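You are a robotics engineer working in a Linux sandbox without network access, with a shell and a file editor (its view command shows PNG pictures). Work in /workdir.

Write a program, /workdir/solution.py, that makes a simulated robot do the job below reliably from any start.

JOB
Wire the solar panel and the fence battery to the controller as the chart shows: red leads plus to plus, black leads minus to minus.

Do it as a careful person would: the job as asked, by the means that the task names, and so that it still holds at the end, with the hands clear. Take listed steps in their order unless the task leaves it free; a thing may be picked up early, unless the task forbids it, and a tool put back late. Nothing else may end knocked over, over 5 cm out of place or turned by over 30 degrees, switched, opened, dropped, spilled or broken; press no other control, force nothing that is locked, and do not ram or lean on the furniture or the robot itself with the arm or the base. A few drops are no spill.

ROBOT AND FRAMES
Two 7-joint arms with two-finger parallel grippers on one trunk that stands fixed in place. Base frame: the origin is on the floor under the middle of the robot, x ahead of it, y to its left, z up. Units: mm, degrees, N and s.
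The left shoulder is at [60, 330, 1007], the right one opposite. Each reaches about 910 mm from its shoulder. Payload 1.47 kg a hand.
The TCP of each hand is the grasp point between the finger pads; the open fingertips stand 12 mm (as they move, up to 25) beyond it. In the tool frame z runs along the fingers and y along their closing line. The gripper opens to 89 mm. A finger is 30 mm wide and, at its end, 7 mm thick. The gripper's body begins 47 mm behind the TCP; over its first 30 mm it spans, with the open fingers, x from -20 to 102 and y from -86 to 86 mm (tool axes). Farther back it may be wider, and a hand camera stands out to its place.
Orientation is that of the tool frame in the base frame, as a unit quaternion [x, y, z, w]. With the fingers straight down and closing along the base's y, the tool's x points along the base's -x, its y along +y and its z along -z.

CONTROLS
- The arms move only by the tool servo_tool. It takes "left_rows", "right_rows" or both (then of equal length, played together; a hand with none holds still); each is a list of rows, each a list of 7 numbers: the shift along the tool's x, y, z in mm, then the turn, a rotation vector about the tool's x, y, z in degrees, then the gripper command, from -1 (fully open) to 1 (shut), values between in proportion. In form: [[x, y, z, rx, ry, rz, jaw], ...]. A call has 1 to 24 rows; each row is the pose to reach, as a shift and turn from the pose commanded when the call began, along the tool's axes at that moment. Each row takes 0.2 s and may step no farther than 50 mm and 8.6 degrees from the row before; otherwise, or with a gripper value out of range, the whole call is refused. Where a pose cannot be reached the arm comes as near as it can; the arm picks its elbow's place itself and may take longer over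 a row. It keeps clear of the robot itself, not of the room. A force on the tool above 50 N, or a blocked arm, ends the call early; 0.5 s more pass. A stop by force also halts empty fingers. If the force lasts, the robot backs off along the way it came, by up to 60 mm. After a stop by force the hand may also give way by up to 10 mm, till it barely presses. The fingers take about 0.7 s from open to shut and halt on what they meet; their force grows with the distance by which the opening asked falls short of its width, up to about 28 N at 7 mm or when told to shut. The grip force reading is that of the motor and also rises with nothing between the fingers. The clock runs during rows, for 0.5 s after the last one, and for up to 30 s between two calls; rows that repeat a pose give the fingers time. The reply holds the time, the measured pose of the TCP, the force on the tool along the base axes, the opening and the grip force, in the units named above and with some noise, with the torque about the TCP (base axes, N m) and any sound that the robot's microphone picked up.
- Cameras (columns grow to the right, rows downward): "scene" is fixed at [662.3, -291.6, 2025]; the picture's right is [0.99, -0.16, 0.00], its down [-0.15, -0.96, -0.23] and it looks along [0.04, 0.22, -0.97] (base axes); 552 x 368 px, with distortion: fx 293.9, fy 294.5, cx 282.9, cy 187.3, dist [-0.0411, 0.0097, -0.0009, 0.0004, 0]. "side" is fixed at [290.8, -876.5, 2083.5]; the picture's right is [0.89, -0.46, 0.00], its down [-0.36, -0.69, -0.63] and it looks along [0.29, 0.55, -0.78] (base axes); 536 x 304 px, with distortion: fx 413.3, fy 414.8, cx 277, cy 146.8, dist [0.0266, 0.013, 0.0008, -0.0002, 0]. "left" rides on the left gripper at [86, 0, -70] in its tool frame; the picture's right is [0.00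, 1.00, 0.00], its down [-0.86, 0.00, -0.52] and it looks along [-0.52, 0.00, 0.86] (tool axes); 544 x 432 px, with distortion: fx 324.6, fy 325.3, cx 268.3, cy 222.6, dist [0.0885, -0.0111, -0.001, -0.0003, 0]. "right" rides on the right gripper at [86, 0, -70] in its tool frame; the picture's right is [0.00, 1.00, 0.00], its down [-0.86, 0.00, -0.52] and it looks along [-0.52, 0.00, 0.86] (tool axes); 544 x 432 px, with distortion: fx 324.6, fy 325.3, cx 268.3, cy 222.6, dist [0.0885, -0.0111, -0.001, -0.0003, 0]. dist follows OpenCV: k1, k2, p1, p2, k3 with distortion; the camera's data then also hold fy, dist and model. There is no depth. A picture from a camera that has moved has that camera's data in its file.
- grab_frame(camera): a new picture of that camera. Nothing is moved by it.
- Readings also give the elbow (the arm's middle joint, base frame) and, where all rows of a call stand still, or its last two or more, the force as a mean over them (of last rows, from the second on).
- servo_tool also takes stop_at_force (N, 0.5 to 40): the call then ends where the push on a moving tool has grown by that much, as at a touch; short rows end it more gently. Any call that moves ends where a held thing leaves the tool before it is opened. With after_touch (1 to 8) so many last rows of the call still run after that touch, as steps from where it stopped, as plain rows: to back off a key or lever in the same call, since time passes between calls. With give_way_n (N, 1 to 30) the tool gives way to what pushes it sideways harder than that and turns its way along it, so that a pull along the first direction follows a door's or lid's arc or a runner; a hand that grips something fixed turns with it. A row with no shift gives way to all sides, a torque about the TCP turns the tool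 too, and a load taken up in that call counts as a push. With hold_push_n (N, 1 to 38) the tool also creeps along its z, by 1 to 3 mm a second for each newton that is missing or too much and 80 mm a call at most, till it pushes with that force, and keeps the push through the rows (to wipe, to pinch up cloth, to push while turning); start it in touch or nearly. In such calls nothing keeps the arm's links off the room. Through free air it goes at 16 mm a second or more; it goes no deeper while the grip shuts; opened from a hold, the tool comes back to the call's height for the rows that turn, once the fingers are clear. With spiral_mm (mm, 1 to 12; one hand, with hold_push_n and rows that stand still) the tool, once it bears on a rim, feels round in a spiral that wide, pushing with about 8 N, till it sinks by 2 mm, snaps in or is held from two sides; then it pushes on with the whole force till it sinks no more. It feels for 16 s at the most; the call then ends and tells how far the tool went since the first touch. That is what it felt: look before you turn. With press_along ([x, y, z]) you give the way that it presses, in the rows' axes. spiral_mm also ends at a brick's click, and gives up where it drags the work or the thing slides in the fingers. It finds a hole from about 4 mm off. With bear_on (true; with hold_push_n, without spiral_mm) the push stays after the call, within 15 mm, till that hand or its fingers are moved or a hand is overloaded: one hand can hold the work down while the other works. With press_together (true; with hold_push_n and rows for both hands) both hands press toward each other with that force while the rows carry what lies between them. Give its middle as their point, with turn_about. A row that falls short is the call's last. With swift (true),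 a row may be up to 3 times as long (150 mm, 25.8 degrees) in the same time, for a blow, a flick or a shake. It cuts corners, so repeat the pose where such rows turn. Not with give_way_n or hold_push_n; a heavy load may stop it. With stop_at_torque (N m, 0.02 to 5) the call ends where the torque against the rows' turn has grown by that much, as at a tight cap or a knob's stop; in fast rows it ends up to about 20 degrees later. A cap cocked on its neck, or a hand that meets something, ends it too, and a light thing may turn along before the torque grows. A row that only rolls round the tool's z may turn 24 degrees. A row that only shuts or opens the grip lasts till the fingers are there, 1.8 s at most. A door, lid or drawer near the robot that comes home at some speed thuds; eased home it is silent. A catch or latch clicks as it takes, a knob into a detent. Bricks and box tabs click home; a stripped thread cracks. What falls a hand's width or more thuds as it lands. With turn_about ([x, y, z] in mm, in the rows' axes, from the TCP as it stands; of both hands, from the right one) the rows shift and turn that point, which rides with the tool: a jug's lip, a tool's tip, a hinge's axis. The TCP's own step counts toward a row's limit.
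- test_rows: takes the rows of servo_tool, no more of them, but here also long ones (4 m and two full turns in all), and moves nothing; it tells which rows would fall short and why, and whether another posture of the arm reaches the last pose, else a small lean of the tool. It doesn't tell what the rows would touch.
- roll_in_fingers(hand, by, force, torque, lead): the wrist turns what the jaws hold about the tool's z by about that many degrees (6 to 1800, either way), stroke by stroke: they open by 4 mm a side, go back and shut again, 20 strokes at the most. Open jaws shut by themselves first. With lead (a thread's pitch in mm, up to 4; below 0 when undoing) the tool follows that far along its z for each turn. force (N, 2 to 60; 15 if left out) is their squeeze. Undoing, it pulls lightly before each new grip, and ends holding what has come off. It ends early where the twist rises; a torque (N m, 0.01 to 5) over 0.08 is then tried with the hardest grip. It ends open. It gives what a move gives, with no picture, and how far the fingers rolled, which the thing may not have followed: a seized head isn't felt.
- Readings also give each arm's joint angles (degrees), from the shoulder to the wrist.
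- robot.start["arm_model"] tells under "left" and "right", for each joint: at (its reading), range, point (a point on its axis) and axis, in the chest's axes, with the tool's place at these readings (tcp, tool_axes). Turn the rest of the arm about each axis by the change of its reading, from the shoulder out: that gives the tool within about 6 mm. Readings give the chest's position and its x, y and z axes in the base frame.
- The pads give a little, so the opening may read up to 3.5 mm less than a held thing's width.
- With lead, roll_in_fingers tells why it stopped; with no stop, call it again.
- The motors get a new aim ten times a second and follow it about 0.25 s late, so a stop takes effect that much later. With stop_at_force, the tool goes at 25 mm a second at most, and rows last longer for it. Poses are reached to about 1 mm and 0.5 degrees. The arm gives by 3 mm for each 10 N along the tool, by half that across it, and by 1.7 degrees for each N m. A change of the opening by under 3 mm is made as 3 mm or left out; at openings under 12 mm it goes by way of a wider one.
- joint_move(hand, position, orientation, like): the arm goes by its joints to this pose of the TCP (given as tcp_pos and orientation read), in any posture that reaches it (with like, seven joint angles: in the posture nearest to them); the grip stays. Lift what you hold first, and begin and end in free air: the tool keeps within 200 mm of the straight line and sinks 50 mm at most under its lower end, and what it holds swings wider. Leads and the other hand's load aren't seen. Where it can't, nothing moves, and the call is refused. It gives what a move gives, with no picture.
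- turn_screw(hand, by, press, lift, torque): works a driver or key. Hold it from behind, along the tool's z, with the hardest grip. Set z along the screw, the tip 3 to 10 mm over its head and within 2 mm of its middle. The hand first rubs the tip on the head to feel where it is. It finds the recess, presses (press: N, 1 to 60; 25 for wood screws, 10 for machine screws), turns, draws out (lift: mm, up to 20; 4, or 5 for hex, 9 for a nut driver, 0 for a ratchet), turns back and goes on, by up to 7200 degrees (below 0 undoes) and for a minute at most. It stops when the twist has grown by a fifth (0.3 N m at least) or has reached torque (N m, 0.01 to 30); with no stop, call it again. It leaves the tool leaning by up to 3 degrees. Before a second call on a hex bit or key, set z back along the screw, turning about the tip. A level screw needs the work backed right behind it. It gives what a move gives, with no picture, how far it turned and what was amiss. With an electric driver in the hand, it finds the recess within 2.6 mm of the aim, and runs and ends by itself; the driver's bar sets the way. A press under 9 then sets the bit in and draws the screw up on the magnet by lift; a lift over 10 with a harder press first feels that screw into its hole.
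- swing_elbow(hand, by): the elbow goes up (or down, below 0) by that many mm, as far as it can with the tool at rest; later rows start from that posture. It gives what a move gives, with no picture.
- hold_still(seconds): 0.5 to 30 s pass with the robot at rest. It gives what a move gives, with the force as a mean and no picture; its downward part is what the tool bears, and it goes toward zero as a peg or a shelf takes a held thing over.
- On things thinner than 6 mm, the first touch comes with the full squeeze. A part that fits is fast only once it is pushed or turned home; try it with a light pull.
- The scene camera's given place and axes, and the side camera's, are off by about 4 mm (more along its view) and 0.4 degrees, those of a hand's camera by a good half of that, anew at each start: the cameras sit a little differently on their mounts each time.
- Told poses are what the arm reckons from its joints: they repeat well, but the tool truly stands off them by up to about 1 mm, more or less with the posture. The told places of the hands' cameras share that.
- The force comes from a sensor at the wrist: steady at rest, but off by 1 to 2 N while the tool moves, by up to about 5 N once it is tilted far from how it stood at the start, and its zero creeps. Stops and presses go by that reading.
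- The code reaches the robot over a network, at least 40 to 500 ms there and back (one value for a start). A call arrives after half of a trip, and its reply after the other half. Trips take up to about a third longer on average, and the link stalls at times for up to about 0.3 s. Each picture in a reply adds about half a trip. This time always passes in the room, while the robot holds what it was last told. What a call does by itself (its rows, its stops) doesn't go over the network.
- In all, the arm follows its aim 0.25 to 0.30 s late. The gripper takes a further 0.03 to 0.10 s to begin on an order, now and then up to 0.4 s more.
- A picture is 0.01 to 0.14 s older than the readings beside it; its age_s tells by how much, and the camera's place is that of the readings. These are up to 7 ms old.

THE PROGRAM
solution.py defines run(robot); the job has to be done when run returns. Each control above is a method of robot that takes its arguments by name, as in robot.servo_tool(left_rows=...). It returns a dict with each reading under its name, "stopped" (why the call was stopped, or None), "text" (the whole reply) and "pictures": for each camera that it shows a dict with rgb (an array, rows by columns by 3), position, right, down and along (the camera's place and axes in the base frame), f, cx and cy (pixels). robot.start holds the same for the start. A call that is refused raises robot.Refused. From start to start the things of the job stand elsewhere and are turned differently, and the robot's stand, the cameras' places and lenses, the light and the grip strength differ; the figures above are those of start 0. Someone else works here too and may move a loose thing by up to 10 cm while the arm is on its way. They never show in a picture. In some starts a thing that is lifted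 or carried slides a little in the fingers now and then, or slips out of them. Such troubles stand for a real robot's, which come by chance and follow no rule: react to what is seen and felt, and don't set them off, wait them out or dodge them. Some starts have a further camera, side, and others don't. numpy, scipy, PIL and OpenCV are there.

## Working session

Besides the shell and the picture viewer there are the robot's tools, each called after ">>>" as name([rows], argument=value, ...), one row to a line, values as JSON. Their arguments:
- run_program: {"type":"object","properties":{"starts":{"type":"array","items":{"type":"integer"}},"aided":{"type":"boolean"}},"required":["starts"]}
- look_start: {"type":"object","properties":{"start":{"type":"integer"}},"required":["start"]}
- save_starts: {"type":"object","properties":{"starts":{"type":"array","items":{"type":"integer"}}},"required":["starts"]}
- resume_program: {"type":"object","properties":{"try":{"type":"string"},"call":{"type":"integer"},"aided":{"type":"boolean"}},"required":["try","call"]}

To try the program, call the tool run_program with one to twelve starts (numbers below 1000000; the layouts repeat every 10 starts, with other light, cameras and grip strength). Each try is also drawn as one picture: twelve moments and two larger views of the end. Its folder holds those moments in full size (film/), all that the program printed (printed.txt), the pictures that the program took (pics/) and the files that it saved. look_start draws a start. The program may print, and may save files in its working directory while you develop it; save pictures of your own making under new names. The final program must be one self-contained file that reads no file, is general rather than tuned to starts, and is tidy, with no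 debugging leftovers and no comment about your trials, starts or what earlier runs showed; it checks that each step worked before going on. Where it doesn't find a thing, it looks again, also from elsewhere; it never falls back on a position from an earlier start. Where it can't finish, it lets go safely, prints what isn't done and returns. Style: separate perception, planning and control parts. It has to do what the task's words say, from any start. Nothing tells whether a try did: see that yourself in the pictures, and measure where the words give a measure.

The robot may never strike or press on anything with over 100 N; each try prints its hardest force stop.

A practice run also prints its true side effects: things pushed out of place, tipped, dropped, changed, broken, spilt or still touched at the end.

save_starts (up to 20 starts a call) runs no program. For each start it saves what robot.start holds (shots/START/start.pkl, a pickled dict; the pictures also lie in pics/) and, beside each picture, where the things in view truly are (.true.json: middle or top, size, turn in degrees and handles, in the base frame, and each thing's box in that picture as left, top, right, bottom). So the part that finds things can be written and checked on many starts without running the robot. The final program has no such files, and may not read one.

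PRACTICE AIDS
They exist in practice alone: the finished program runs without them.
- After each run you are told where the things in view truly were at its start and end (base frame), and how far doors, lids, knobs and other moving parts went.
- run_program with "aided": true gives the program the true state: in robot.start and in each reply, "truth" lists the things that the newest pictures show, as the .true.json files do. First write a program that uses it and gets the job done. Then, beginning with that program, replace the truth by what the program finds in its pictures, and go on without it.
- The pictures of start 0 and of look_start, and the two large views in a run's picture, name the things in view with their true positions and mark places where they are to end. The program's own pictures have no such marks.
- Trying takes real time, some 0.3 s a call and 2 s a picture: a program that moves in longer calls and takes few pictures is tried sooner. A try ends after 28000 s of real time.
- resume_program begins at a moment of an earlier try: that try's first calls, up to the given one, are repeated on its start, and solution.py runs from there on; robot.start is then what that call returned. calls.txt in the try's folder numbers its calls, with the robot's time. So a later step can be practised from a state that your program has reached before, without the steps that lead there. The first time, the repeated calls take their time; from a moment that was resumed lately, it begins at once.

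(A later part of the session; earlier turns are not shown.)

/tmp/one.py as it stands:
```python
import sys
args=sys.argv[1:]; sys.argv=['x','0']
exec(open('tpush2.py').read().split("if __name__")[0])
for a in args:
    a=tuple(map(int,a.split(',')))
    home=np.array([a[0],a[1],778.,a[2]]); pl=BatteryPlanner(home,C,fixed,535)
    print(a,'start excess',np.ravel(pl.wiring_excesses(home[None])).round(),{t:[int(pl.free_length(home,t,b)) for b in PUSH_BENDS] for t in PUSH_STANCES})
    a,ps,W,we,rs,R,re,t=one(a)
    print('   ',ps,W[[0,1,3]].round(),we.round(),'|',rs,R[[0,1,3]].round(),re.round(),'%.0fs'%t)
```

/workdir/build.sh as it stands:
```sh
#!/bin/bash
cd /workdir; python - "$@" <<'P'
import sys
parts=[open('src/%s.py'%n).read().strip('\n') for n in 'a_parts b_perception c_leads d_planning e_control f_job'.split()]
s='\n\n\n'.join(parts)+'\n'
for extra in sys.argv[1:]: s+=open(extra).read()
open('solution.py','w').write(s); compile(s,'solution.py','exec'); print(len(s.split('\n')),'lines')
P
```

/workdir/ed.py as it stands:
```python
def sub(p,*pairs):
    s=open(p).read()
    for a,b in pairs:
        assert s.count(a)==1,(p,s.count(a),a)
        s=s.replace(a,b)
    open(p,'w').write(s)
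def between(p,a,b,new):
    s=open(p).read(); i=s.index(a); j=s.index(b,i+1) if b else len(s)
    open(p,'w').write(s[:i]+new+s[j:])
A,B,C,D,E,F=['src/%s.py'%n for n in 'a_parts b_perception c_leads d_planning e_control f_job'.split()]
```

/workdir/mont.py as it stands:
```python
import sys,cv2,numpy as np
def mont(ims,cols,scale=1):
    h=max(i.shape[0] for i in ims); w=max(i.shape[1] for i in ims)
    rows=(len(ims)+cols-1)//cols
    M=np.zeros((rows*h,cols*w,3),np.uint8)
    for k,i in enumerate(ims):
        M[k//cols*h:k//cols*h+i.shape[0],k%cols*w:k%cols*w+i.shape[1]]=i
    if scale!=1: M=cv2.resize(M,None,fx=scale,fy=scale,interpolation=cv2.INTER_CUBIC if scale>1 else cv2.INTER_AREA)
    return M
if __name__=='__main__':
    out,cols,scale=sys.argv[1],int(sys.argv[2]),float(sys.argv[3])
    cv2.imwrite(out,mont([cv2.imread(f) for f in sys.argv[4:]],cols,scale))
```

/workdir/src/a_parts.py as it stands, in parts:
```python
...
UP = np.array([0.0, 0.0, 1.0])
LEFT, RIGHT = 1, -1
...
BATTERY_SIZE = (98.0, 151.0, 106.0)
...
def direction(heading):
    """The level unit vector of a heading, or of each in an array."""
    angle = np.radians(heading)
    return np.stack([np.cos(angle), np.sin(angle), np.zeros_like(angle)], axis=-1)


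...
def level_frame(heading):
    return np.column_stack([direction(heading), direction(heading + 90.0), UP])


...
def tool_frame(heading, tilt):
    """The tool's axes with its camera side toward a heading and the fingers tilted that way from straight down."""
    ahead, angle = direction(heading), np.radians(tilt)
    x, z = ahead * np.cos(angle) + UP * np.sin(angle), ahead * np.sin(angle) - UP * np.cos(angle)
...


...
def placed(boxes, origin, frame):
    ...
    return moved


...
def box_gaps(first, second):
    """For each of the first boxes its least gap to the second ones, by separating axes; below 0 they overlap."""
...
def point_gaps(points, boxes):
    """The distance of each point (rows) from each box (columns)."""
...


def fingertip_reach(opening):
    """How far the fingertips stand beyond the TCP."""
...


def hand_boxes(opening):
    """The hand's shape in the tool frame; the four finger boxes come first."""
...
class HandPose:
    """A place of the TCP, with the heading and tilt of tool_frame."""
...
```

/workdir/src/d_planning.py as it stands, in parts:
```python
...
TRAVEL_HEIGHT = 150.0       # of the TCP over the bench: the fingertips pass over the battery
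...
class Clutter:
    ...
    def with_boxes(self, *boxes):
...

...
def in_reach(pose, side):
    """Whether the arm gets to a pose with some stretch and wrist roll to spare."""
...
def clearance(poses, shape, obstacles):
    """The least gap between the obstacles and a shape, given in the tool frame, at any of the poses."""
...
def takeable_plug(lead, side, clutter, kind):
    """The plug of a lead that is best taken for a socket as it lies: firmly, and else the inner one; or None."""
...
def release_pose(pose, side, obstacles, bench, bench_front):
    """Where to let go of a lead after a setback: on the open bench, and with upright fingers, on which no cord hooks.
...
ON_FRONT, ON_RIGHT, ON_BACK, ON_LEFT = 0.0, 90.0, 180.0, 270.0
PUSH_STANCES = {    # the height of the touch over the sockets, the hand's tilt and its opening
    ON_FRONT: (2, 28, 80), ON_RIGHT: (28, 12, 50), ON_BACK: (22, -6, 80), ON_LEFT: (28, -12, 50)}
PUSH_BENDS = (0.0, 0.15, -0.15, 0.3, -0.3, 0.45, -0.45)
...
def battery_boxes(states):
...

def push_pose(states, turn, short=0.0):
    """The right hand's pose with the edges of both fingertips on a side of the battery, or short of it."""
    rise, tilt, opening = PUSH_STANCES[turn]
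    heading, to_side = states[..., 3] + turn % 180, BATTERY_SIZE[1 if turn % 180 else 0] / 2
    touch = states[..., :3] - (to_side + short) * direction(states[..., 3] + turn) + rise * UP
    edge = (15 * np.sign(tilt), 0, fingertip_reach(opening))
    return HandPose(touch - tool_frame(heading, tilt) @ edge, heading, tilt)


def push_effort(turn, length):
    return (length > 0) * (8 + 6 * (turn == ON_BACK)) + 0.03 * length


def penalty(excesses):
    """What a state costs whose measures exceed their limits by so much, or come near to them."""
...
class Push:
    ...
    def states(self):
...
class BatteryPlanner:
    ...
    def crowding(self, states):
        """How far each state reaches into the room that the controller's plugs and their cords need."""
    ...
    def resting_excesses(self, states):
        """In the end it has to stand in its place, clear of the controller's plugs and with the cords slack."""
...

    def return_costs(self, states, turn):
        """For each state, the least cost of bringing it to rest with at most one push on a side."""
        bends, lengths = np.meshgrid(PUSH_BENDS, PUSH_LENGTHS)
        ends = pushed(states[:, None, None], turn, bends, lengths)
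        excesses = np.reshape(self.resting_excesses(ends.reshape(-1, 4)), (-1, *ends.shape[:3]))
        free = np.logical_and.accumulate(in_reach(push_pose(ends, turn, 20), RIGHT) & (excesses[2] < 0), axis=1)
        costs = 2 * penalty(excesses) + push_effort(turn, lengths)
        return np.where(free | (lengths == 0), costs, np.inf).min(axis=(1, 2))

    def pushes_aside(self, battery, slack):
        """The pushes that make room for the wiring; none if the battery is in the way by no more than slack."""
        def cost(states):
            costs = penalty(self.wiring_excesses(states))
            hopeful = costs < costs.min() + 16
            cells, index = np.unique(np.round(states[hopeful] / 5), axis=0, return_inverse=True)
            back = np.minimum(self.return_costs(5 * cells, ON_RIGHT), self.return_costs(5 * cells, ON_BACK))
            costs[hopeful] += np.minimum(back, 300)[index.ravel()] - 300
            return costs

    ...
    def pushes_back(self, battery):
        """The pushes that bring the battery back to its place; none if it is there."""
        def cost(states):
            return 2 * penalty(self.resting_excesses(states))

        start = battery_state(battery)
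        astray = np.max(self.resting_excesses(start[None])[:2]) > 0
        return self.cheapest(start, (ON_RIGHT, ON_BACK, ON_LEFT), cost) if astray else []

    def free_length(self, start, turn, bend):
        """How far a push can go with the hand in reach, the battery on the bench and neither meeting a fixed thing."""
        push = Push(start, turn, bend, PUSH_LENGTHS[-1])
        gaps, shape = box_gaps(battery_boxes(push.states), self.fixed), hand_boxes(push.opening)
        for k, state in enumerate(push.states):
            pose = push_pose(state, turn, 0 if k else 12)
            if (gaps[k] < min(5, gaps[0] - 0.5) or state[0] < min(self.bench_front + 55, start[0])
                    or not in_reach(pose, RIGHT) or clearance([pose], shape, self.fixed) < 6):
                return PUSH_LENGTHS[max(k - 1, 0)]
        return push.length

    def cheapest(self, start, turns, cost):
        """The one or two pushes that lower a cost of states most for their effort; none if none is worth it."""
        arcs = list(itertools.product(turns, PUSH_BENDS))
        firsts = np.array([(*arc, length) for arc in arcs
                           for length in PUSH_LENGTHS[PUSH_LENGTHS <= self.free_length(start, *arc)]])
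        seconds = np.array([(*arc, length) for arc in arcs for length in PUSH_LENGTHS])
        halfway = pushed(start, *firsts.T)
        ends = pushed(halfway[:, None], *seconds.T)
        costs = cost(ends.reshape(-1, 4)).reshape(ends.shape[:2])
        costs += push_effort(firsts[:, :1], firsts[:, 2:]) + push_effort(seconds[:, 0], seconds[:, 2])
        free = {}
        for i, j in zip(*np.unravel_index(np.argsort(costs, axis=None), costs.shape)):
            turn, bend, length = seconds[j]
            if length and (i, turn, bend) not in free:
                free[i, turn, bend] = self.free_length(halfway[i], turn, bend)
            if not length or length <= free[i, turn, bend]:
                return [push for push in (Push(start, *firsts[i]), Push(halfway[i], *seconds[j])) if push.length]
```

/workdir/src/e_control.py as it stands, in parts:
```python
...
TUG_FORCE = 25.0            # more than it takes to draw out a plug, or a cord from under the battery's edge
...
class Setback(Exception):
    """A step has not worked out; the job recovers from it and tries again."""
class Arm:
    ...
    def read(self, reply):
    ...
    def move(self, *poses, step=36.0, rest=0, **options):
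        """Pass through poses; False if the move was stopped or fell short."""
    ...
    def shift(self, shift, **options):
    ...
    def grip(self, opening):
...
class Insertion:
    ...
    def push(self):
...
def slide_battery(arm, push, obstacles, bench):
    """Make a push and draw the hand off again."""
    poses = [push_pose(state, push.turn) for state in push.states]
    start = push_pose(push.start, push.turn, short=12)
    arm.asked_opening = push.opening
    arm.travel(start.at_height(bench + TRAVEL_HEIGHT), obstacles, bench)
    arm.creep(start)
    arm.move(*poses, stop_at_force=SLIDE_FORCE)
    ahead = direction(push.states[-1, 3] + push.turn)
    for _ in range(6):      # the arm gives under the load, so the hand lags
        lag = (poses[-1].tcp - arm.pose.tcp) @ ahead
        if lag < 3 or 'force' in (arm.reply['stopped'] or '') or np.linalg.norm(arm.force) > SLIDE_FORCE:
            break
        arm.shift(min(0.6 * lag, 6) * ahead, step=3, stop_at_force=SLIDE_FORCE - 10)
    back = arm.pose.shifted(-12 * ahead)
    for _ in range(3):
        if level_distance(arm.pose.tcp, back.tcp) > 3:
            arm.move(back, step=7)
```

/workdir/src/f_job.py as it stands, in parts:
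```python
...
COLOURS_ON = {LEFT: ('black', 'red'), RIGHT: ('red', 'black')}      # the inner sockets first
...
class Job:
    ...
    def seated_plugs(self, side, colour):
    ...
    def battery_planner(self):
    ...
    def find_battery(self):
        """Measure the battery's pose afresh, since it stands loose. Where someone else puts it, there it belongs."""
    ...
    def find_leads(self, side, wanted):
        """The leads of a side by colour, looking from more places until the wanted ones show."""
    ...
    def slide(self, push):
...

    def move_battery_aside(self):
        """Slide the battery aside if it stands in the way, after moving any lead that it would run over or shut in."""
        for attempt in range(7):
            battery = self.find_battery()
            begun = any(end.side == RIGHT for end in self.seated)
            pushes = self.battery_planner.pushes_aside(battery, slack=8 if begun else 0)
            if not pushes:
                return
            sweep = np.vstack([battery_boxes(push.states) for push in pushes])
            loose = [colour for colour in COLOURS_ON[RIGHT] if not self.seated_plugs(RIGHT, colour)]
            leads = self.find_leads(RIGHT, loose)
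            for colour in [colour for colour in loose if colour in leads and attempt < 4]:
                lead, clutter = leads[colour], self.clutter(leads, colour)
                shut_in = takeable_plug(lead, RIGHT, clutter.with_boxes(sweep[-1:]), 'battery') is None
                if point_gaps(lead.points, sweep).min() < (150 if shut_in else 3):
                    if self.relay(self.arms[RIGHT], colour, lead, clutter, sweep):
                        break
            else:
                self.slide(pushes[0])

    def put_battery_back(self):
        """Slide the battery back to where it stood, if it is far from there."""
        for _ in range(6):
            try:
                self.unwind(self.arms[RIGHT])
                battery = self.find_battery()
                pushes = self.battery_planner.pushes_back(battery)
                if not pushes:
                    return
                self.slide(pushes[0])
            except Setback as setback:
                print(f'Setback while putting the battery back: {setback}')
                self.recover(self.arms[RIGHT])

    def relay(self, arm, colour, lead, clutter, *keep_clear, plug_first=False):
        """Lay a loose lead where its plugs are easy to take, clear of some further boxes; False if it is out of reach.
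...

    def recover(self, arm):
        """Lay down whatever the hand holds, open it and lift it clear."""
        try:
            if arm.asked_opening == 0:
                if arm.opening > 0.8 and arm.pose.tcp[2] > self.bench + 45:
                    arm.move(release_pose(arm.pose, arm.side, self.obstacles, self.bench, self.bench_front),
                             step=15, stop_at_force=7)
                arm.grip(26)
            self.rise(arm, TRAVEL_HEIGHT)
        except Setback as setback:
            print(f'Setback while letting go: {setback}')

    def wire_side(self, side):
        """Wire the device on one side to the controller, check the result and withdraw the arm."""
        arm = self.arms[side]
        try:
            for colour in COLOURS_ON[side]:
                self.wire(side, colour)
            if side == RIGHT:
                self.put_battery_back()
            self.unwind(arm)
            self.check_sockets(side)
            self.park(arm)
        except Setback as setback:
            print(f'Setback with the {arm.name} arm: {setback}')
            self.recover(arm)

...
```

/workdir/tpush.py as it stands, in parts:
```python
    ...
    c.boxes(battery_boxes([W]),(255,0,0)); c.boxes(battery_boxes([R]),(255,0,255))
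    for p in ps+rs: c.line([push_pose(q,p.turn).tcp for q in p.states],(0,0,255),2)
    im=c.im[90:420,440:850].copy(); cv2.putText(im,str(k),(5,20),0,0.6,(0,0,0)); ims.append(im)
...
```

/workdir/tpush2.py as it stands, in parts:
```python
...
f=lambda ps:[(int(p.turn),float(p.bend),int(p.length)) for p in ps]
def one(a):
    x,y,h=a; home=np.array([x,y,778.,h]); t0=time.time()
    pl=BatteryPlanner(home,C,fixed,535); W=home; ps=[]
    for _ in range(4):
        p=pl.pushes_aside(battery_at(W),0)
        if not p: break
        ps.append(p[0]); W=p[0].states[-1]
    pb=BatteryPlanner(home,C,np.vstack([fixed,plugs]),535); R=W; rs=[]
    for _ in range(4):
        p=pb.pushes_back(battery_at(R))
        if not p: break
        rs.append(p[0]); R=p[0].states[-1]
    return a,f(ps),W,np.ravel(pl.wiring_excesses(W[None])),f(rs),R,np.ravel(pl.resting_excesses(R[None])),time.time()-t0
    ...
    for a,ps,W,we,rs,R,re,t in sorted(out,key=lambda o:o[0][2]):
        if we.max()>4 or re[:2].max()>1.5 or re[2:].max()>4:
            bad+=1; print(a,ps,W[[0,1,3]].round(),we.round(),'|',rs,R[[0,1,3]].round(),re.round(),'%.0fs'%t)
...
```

```bash
cd /workdir && python - <<'P'
exec(open('ed.py').read())
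between(D,'def push_pose(','def push_effort(','''def push_pose(states, turn, bend, short=0.0):
    """The right hand's pose with the edges of both fingertips on a side of the battery, or short of it.

    On the battery's narrow ends the fingers stand toward the outside of the bend.
    """
    rise, tilt, opening = PUSH_STANCES[turn]
    heading, course = states[..., 3] + turn % 180, states[..., 3] + turn
    to_side, aside = (BATTERY_SIZE[1] / 2, np.clip(40 * bend, -12, 12)) if turn % 180 else (BATTERY_SIZE[0] / 2, 0)
    touch = (states[..., :3] - (to_side + short) * direction(course)
             + np.expand_dims(aside, -1) * direction(course - 90.0) + rise * UP)
    edge = (15 * np.sign(tilt), 0, fingertip_reach(opening))
    return HandPose(touch - tool_frame(heading, tilt) @ edge, heading, tilt)


''')
sub(D,
('''    def return_costs(self, states, turn):''','''    def resting_cost(self, states):
        excesses = self.resting_excesses(states)
        return 2 * penalty(excesses) + 40 * (np.maximum(*excesses[:2]) > 1)

    def return_costs(self, states, turn):'''),
('''        excesses = np.reshape(self.resting_excesses(ends.reshape(-1, 4)), (-1, *ends.shape[:3]))
        free = np.logical_and.accumulate(in_reach(push_pose(ends, turn, 20), RIGHT) & (excesses[2] < 0), axis=1)
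        costs = 2 * penalty(excesses) + push_effort(turn, lengths)
''','''        roomy = self.crowding(ends.reshape(-1, 4)).reshape(ends.shape[:3]) < 0
        free = np.logical_and.accumulate(in_reach(push_pose(ends, turn, bends, 20), RIGHT) & roomy, axis=1)
        costs = self.resting_cost(ends.reshape(-1, 4)).reshape(free.shape) + push_effort(turn, lengths)
'''),
('''        def cost(states):
            return 2 * penalty(self.resting_excesses(states))

''',''),
("(ON_RIGHT, ON_BACK, ON_LEFT), cost)","(ON_RIGHT, ON_BACK, ON_LEFT), self.resting_cost)"),
('''    def free_length(self, start, turn, bend):
        """How far a push can go with the hand in reach, the battery on the bench and neither meeting a fixed thing."""
''','''    def free_length(self, start, turn, bend, margin):
        """How far a push can go with the hand in reach, the battery on the bench and both clear of the fixed things."""
'''),
("pose = push_pose(state, turn, 0 if k else 12)","pose = push_pose(state, turn, bend, 0 if k else 12)"),
("clearance([pose], shape, self.fixed) < 6):","clearance([pose], shape, self.fixed) < margin):"),
("self.free_length(start, *arc)]])","self.free_length(start, *arc, margin=5)]])"),
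("self.free_length(halfway[i], turn, bend)","self.free_length(halfway[i], turn, bend, margin=12)"))
sub(E,
('''    poses = [push_pose(state, push.turn) for state in push.states]
    start = push_pose(push.start, push.turn, short=12)''','''    poses = [push_pose(state, push.turn, push.bend) for state in push.states]
    start = push_pose(push.start, push.turn, push.bend, short=12)'''))
between(F,'    def move_battery_aside(self):','    def put_battery_back(self):','''    def move_battery_aside(self):
        """Slide the battery aside if it stands in the way, after moving any lead that it would run over or shut in."""
        relaid = []
        for _ in range(12):
            battery = self.find_battery()
            begun = any(end.side == RIGHT for end in self.seated)
            pushes = self.battery_planner.pushes_aside(battery, slack=8 if begun else 0)
            if not pushes:
                return
            sweep = np.vstack([battery_boxes(push.states) for push in pushes])
            loose = [colour for colour in COLOURS_ON[RIGHT] if not self.seated_plugs(RIGHT, colour)]
            leads = self.find_leads(RIGHT, loose)
            for colour in [colour for colour in loose if colour in leads and relaid.count(colour) < 3]:
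                lead, clutter = leads[colour], self.clutter(leads, colour)
                shut_in = (colour not in relaid
                           and takeable_plug(lead, RIGHT, clutter.with_boxes(sweep[-1:]), 'battery') is None)
                if point_gaps(lead.points, sweep).min() < (150 if shut_in else 3):
                    if self.relay(self.arms[RIGHT], colour, lead, clutter, sweep):
                        relaid.append(colour)
                        break
            else:
                self.slide(pushes[0])
        raise Setback('the battery is still in the way')

''')
between(F,'    def recover(self, arm):','    def wire_side(','''    def lower(self, arm):
        """Bring what the hand holds down to the open bench; if the hand is stopped high up, try another way."""
        for _ in range(3):
            arm.move(release_pose(arm.pose, arm.side, self.obstacles, self.bench, self.bench_front),
                     step=15, stop_at_force=7)
            if arm.pose.tcp[2] < self.bench + 90:
                return
            arm.shift(30 * UP, step=15, stop_at_force=TUG_FORCE)

    def recover(self, arm):
        """Lay down whatever the hand holds, open it and lift it clear."""
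        try:
            if arm.asked_opening == 0:
                if arm.opening > 0.8 and arm.pose.tcp[2] > self.bench + 45:
                    self.lower(arm)
                arm.grip(26)
            self.rise(arm, TRAVEL_HEIGHT)
        except Setback as setback:
            print(f'Setback while letting go: {setback}')

''')
P
sed -i 's/push_pose(q,p.turn)/push_pose(q,p.turn,p.bend)/' tpush.py; sed -i 's/pl.free_length(home,t,b)/pl.free_length(home,t,b,5)/' /tmp/one.py
python tpush.py; python /tmp/one.py 615,-118,-20 641,-150,-9 680,-130,35 609,-39,-22 610,-40,-30
```

```text
0 [(270, 0.0, 100)] [ 692. -197.   22.] wf [-13. -36. -39. -18.] | [(90, 0.0, 60)] [ 669. -142.   22.] d 40 t 0 crowd -2 cord 256/216 4.0s
1 [] [ 750. -187.  -11.] wf [ -27. -106. -110.  -41.] | [] [ 750. -187.  -11.] d 0 t 0 crowd -53 cord 185/185 0.0s
2 [(270, 0.0, 120)] [ 666. -200.   20.] wf [-11. -13. -31. -20.] | [(90, 0.15, 100)] [ 620. -112.   35.] d 25 t 15 crowd -12 cord 264/271 4.1s
3 [] [ 706. -191.  -31.] wf [ -18.  -43. -137.  -21.] | [] [ 706. -191.  -31.] d 0 t 0 crowd -50 cord 158/158 0.0s
4 [(270, -0.45, 70), (270, 0.0, 70)] [ 649. -200.    4.] wf [-19. -12. -46. -36.] | [(90, 0.3, 110)] [610. -98.  38.] d 35 t 2 crowd -11 cord 249/290 2.9s
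5 [(0, -0.3, 40)] [ 682. -172.  -38.] wf [  -0.  -15. -157.  -14.] | [] [ 682. -172.  -38.] d 40 t -12 crowd -31 cord 138/138 4.8s
6 [] [ 775. -178.   -1.] wf [ -42. -143.  -99.  -41.] | [] [ 775. -178.   -1.] d 0 t 0 crowd -51 cord 196/196 0.0s
7 [] [ 776. -166.    0.] wf [ -42. -146. -109.  -40.] | [] [ 776. -166.    0.] d 0 t 0 crowd -39 cord 186/186 0.0s
8 [] [ 700. -172.  -27.] wf [  -3.  -40. -146.  -25.] | [] [ 700. -172.  -27.] d 0 t 0 crowd -31 cord 149/149 0.0s
9 [] [ 772. -162.    0.] wf [ -38. -142. -114.  -40.] | [] [ 772. -162.    0.] d 0 t 0 crowd -35 cord 181/181 0.0s
10 [] [611. -41. -30.] wf [103.  51.   4. -22.] | [] [611. -41. -30.] d 0 t 0 crowd 47 cord 299/299 0.6s
11 [(0, -0.45, 40)] [ 658. -235.   12.] wf [-49. -13.  -7. -28.] | [] [ 658. -235.   12.] d 40 t -18 crowd -100 cord 288/288 7.5s
12 [] [ 841. -200.  -10.] wf [-108. -198.  -73.  -42.] | [] [ 841. -200.  -10.] d 0 t 0 crowd -66 cord 222/222 0.0s
13 [] [ 761. -291.  -35.] wf [-99. -96. -50. -17.] | [] [ 761. -291.  -35.] d 0 t 0 crowd -150 cord 245/245 0.0s
14 [(0, -0.45, 60), (0, 0.3, 70)] [ 679. -204.  -44.] wf [ -14.   -9. -138.   -8.] | [(180, 0.0, 100)] [ 607. -135.  -44.] d 34 t -6 crowd -8 cord 157/166 1.2s
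15 [(270, 0.0, 60)] [ 632. -190.    0.] wf [-12.  -0. -51. -40.] | [(90, -0.3, 30)] [ 634. -160.   -9.] d 30 t -9 crowd -31 cord 244/207 4.3s
16 [(270, 0.15, 120), (270, 0.0, 40)] [ 666. -213.   23.] wf [-22.  -9. -15. -17.] | [(90, 0.15, 70), (90, -0.15, 70)] [600. -89.  23.] d 37 t 18 crowd -9 cord 280/286 2.8s
17 [(0, -0.45, 30)] [ 730. -250.   12.] wf [-67. -85.  -7. -28.] | [] [ 730. -250.   12.] d 30 t -14 crowd -115 cord 288/288 9.4s
18 [(0, 0.3, 30)] [ 641. -203.   -1.] wf [-25.  -9. -47. -41.] | [] [ 641. -203.   -1.] d 30 t 9 crowd -76 cord 248/248 8.2s
19 [(270, 0.0, 20), (270, 0.15, 40)] [ 717. -177.   41.] wf [ -7. -49. -35.   1.] | [] [ 717. -177.   41.] d 60 t 6 crowd -37 cord 260/260 5.2s
(615, -118, -20) start excess [  72.   39. -102.  -32.] {0.0: [0, 10, 0, 10, 0, 10, 0], 90.0: [20, 180, 10, 120, 10, 100, 10], 180.0: [0, 0, 0, 0, 20, 0, 20], 270.0: [0, 0, 0, 0, 0, 0, 0]}
    [(90, 0.45, 70), (270, 0.0, 170)] [ 654. -216.   12.] [-30.  -9. -24. -28.] | [(90, 0.0, 50), (90, -0.45, 30)] [ 642. -137.   -2.] [ -13.   -9.  -10. -137.] 5s
(641, -150, -9) start excess [  34.    1. -100.  -43.] {0.0: [10, 20, 10, 30, 10, 20, 60], 90.0: [0, 0, 0, 0, 0, 0, 10], 180.0: [0, 0, 0, 0, 0, 0, 0], 270.0: [0, 180, 0, 180, 0, 180, 0]}
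    [(270, 0.3, 30)] [ 639. -180.    0.] [ -2.  -8. -64. -40.] | [] [ 639. -180.    0.] [ -16.  -18.  -53. -104.] 3s
(680, -130, 35) start excess [ 35. -15. -75.  -5.] {0.0: [0, 0, 0, 0, 0, 0, 0], 90.0: [0, 0, 0, 0, 0, 0, 0], 180.0: [0, 0, 0, 0, 0, 0, 0], 270.0: [180, 180, 0, 150, 0, 100, 0]}
    [(270, 0.0, 40), (270, 0.45, 10)] [ 709. -171.   40.] [ -0. -41. -42.  -0.] | [] [ 709. -171.   40.] [  4. -22. -30. -82.] 5s
(609, -39, -22) start excess [105.  47.   6. -30.] {0.0: [10, 10, 10, 10, 10, 20, 0], 90.0: [30, 180, 20, 120, 10, 80, 10], 180.0: [0, 0, 0, 0, 0, 0, 0], 270.0: [0, 0, 0, 0, 0, 0, 0]}
    [(0, 0.45, 20), (90, 0.45, 10), (0, 0.45, 10)] [640. -36.  -4.] [ 92.  -4.  31. -44.] | [] [640. -36.  -4.] [-15.  -9.  50.  -9.] 4s
(610, -40, -30) start excess [105.  52.   3. -22.] {0.0: [0, 0, 0, 0, 0, 0, 0], 90.0: [0, 10, 0, 20, 0, 80, 0], 180.0: [0, 0, 0, 0, 0, 0, 0], 270.0: [0, 0, 0, 0, 0, 0, 0]}
    [] [610. -40. -30.] [105.  52.   3. -22.] | [] [610. -40. -30.] [-46. -27.  46. -37.] 1s
```

```bash
cd /workdir && python - <<'P'
exec(open('ed.py').read())
between(D,'def push_pose(','def push_effort(','''def push_pose(states, turn, bend, short=0.0):
    """The right hand's pose with the edges of both fingertips on a side of the battery, or short of it.

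    On the left end the fingers stand as far toward the front, away from the controller, as the bend allows.
    """
    rise, tilt, opening = PUSH_STANCES[turn]
    heading, to_side = states[..., 3] + turn % 180, BATTERY_SIZE[1 if turn % 180 else 0] / 2
    forward = np.clip(40 * bend, 0, 12) if turn == ON_LEFT else 0
    touch = (states[..., :3] - (to_side + short) * direction(states[..., 3] + turn)
             - forward * direction(states[..., 3]) + rise * UP)
    edge = (15 * np.sign(tilt), 0, fingertip_reach(opening))
    return HandPose(touch - tool_frame(heading, tilt) @ edge, heading, tilt)


''')
P
cat > /tmp/two.py <<'P'
import sys
sys.argv=['x','0']
exec(open('tpush2.py').read().split("if __name__")[0])
for a in [(615,-118,-20),(609,-39,-22),(600,-100,-38),(620,-100,-10),(630,-140,-20)]:
    s=np.array([a[0],a[1],778.,a[2]]); pose=push_pose(s,ON_LEFT,0.45,12)
    print(a,pose.tcp.round(),in_reach(pose,RIGHT),box_gaps(placed(hand_boxes(50),pose.tcp,pose.frame),fixed).round(),box_gaps(battery_boxes(Push(s,ON_LEFT,0.45,60).states),fixed).round())
P
python /tmp/two.py
```

```text
(615, -118, -20) [640. -13. 826.] False [26. 16. 79. 77. 12. 20. 28. 36. 66. 20.] [13. 21. 28. 35. 41. 48. 55.]
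(609, -39, -22) [638.  65. 826.] False [28. 18. 81. 78. 12. 20. 28. 36. 66. 22.] [17. 25. 32. 39. 46. 51. 53.]
(600, -100, -38) [656.  -8. 826.] False [11.  1. 56. 52. 12. 20. 28. 36. 66. 20.] [15. 23. 32. 40. 47. 55. 62.]
(620, -100, -10) [627.   8. 826.] True [40. 31. 96. 95. 15. 20. 28. 36. 66. 37.] [19. 25. 32. 36. 40. 45. 50.]
(630, -140, -20) [655. -35. 826.] False [11.  1. 64. 62. 12. 20. 28. 36. 66. 20.] [13. 20. 26. 31. 35. 41. 47.]
```

```bash
cd /workdir && python - <<'P'
exec(open('ed.py').read())
sub(D,("ON_RIGHT: (28, 12, 50), ON_BACK: (22, -6, 80), ON_LEFT: (28, -12, 50)}","ON_RIGHT: (28, 6, 50), ON_BACK: (22, -6, 80), ON_LEFT: (28, -6, 50)}"))
P
python /tmp/two.py; python tpush.py; python /tmp/one.py 615,-118,-20 641,-150,-9 680,-130,35 609,-39,-22 610,-40,-30
```

```text
(615, -118, -20) [640. -15. 828.] True [26. 17. 79. 78. 16. 24. 32. 42. 73. 34.] [13. 21. 28. 35. 41. 48. 55.]
(609, -39, -22) [637.  63. 828.] False [28. 20. 81. 80. 16. 24. 32. 42. 73. 34.] [17. 25. 32. 39. 46. 51. 53.]
(600, -100, -38) [655. -10. 828.] False [11.  3. 56. 54. 16. 24. 32. 42. 73. 34.] [15. 23. 32. 40. 47. 55. 62.]
(620, -100, -10) [626.   5. 828.] True [40. 31. 96. 95. 16. 24. 32. 42. 73. 38.] [19. 25. 32. 36. 40. 45. 50.]
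(630, -140, -20) [655. -37. 828.] True [11.  2. 64. 63. 16. 24. 32. 42. 73. 34.] [13. 20. 26. 31. 35. 41. 47.]
0 [(270, 0.0, 100)] [ 692. -197.   22.] wf [-13. -36. -39. -18.] | [(90, 0.45, 40), (90, 0.0, 40)] [ 646. -132.   40.] d 29 t 18 crowd -9 cord 256/253 3.9s
1 [] [ 750. -187.  -11.] wf [ -27. -106. -110.  -41.] | [] [ 750. -187.  -11.] d 0 t 0 crowd -53 cord 185/185 0.0s
2 [(270, 0.0, 120)] [ 666. -200.   20.] wf [-11. -13. -31. -20.] | [(90, 0.15, 100)] [ 620. -112.   35.] d 25 t 15 crowd -12 cord 264/271 4.7s
3 [] [ 706. -191.  -31.] wf [ -18.  -43. -137.  -21.] | [] [ 706. -191.  -31.] d 0 t 0 crowd -50 cord 158/158 0.0s
4 [(270, -0.15, 170)] [ 686. -220.   10.] wf [-35. -42. -32. -30.] | [(90, 0.3, 140)] [ 614. -103.   52.] d 39 t 16 crowd -13 cord 263/303 3.1s
5 [(0, -0.3, 40)] [ 682. -172.  -38.] wf [  -0.  -15. -157.  -14.] | [] [ 682. -172.  -38.] d 40 t -12 crowd -31 cord 138/138 4.9s
6 [] [ 775. -178.   -1.] wf [ -42. -143.  -99.  -41.] | [] [ 775. -178.   -1.] d 0 t 0 crowd -51 cord 196/196 0.0s
7 [] [ 776. -166.    0.] wf [ -42. -146. -109.  -40.] | [] [ 776. -166.    0.] d 0 t 0 crowd -39 cord 186/186 0.0s
8 [] [ 700. -172.  -27.] wf [  -3.  -40. -146.  -25.] | [] [ 700. -172.  -27.] d 0 t 0 crowd -31 cord 149/149 0.0s
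9 [] [ 772. -162.    0.] wf [ -38. -142. -114.  -40.] | [] [ 772. -162.    0.] d 0 t 0 crowd -35 cord 181/181 0.0s
10 [] [611. -41. -30.] wf [103.  51.   4. -22.] | [] [611. -41. -30.] d 0 t 0 crowd 47 cord 299/299 0.6s
11 [(0, -0.45, 40)] [ 658. -235.   12.] wf [-49. -13.  -7. -28.] | [] [ 658. -235.   12.] d 40 t -18 crowd -100 cord 288/288 7.9s
12 [] [ 841. -200.  -10.] wf [-108. -198.  -73.  -42.] | [] [ 841. -200.  -10.] d 0 t 0 crowd -66 cord 222/222 0.0s
13 [] [ 761. -291.  -35.] wf [-99. -96. -50. -17.] | [] [ 761. -291.  -35.] d 0 t 0 crowd -150 cord 245/245 0.0s
14 [(0, -0.45, 60), (0, 0.3, 70)] [ 679. -204.  -44.] wf [ -14.   -9. -138.   -8.] | [(180, 0.0, 100)] [ 607. -135.  -44.] d 34 t -6 crowd -8 cord 157/166 1.2s
15 [(270, 0.0, 60)] [ 632. -190.    0.] wf [-12.  -0. -51. -40.] | [(90, -0.3, 30)] [ 634. -160.   -9.] d 30 t -9 crowd -31 cord 244/207 4.5s
16 [(270, 0.15, 120), (270, 0.0, 40)] [ 666. -213.   23.] wf [-22.  -9. -15. -17.] | [(90, 0.15, 70), (90, -0.15, 70)] [600. -89.  23.] d 37 t 18 crowd -9 cord 280/286 3.7s
17 [(90, -0.45, 30)] [ 692. -231.   12.] wf [-45. -47. -21. -28.] | [] [ 692. -231.   12.] d 30 t -14 crowd -96 cord 274/274 10.7s
18 [(0, 0.3, 30)] [ 641. -203.   -1.] wf [-25.  -9. -47. -41.] | [] [ 641. -203.   -1.] d 30 t 9 crowd -76 cord 248/248 8.3s
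19 [(270, -0.45, 20), (270, 0.3, 30)] [ 707. -172.   35.] wf [  1. -41. -47.  -5.] | [] [ 707. -172.   35.] d 50 t 0 crowd -31 cord 248/248 5.5s
(615, -118, -20) start excess [  72.   39. -102.  -32.] {0.0: [0, 10, 0, 10, 0, 10, 0], 90.0: [20, 180, 10, 180, 10, 110, 10], 180.0: [0, 0, 0, 0, 20, 0, 20], 270.0: [70, 180, 60, 180, 50, 180, 40]}
    [(270, 0.45, 80), (0, -0.45, 30)] [ 642. -192.    2.] [-12.  -8. -52. -38.] | [(90, -0.3, 50)] [ 646. -142.  -12.] [  -7.  -20.  -13. -155.] 11s
(641, -150, -9) start excess [  34.    1. -100.  -43.] {0.0: [10, 20, 10, 30, 10, 20, 60], 90.0: [0, 0, 0, 0, 0, 0, 10], 180.0: [0, 0, 0, 0, 0, 0, 0], 270.0: [0, 180, 0, 180, 0, 180, 0]}
    [(270, 0.3, 30)] [ 639. -180.    0.] [ -2.  -8. -64. -40.] | [] [ 639. -180.    0.] [ -16.  -18.  -53. -104.] 3s
(680, -130, 35) start excess [ 35. -15. -75.  -5.] {0.0: [0, 0, 0, 0, 0, 0, 0], 90.0: [0, 0, 0, 0, 0, 0, 0], 180.0: [0, 0, 0, 0, 0, 0, 0], 270.0: [180, 180, 0, 150, 0, 100, 0]}
    [(270, 0.0, 40), (270, 0.45, 10)] [ 709. -171.   40.] [ -0. -41. -42.  -0.] | [] [ 709. -171.   40.] [  4. -22. -30. -82.] 5s
(609, -39, -22) start excess [105.  47.   6. -30.] {0.0: [10, 10, 10, 10, 10, 20, 0], 90.0: [30, 180, 20, 180, 10, 130, 10], 180.0: [0, 0, 0, 0, 0, 0, 0], 270.0: [0, 0, 0, 0, 0, 0, 0]}
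    [(0, 0.45, 20), (90, 0.45, 10), (0, 0.45, 10)] [640. -36.  -4.] [ 92.  -4.  31. -44.] | [] [640. -36.  -4.] [-15.  -9.  50.  -9.] 4s
(610, -40, -30) start excess [105.  52.   3. -22.] {0.0: [0, 0, 0, 0, 0, 0, 0], 90.0: [0, 10, 0, 20, 0, 110, 0], 180.0: [0, 0, 0, 0, 0, 0, 0], 270.0: [0, 0, 0, 0, 0, 0, 0]}
    [] [610. -40. -30.] [105.  52.   3. -22.] | [] [610. -40. -30.] [-46. -27.  46. -37.] 1s
```

```bash
cd /workdir && python - <<'P'
exec(open('ed.py').read())
sub(D,("costs.min() + 16","costs.min() + 30"))
sub('tpush2.py',("ps.append(p[0]); W=p[0].states[-1]","ps.append(p[0]); W=noisy(p[0])"),("rs.append(p[0]); R=p[0].states[-1]","rs.append(p[0]); R=noisy(p[0])"),
("def one(a):","""def noisy(p):
    r=np.random.default_rng(int(abs(p.start.sum())*100)); e=p.states[-1].copy()
    e[:3]+=level_frame(e[3]+p.turn)@(r.normal(-3,3),r.normal(-8*p.bend,2),0); e[3]+=r.normal(-0.08*p.bend*p.length,1); return e
def one(a):"""),("for _ in range(4):\n        p=pl","for _ in range(7):\n        p=pl"),("we.max()>4","we.max()>6 or len(ps)>3 or len(rs)>2"))
P
time python tpush2.py 130
```

```text
(609, -39, -22) [(0, 0.45, 20), (90, 0.3, 10), (0, 0.45, 10), (0, 0.45, 10)] [641. -48.  -1.] [ 92.  -9.  23. -41.] | [] [641. -48.  -1.] [-13.  -6.  48. -17.] 6s
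(607, -73, -20) [(270, 0.3, 170), (90, -0.45, 80), (90, -0.3, 20), (270, 0.15, 20), (0, 0.0, 10), (0, -0.45, 90)] [ 679. -191.  -43.] [ -10.  -10. -148.   -9.] | [(180, -0.15, 40), (180, 0.15, 80)] [ 596. -110.  -37.] [  -8.  -10.   -3. -146.] 35s
(620, -79, -12) [(270, 0.15, 150), (90, -0.3, 80), (180, 0.3, 10), (0, -0.45, 70)] [ 672. -169.  -43.] [   3.   -3. -162.   -9.] | [(180, 0.45, 90), (90, 0.45, 30)] [ 600. -103.    9.] [-15.  -6.  -4. -78.] 32s
(631, -82, -8) [(270, 0.45, 20), (270, 0.45, 50), (270, -0.45, 50)] [ 638. -191.   -1.] [-13.  -5. -56. -41.] | [(90, 0.45, 80), (90, -0.3, 110), (270, 0.15, 80)] [593. -86.  10.] [ -7.  -9.  -8. -59.] 14s
(605, -76, 3) [(270, 0.3, 80), (270, 0.0, 20), (270, 0.0, 30), (270, -0.3, 60)] [ 655. -233.    5.] [-52. -18. -17. -35.] | [(90, 0.3, 100), (90, -0.3, 40)] [ 604. -110.   22.] [-12.  -8. -13. -67.] 24s
5 bad of 130 ; no push 42 ; max time 34.99172759056091
real	8m55.216s
user	14m16.087s
sys	3m1.417s
```

```bash
cd /workdir && ./build.sh dev.py x8.py
```

```text
1895 lines
```

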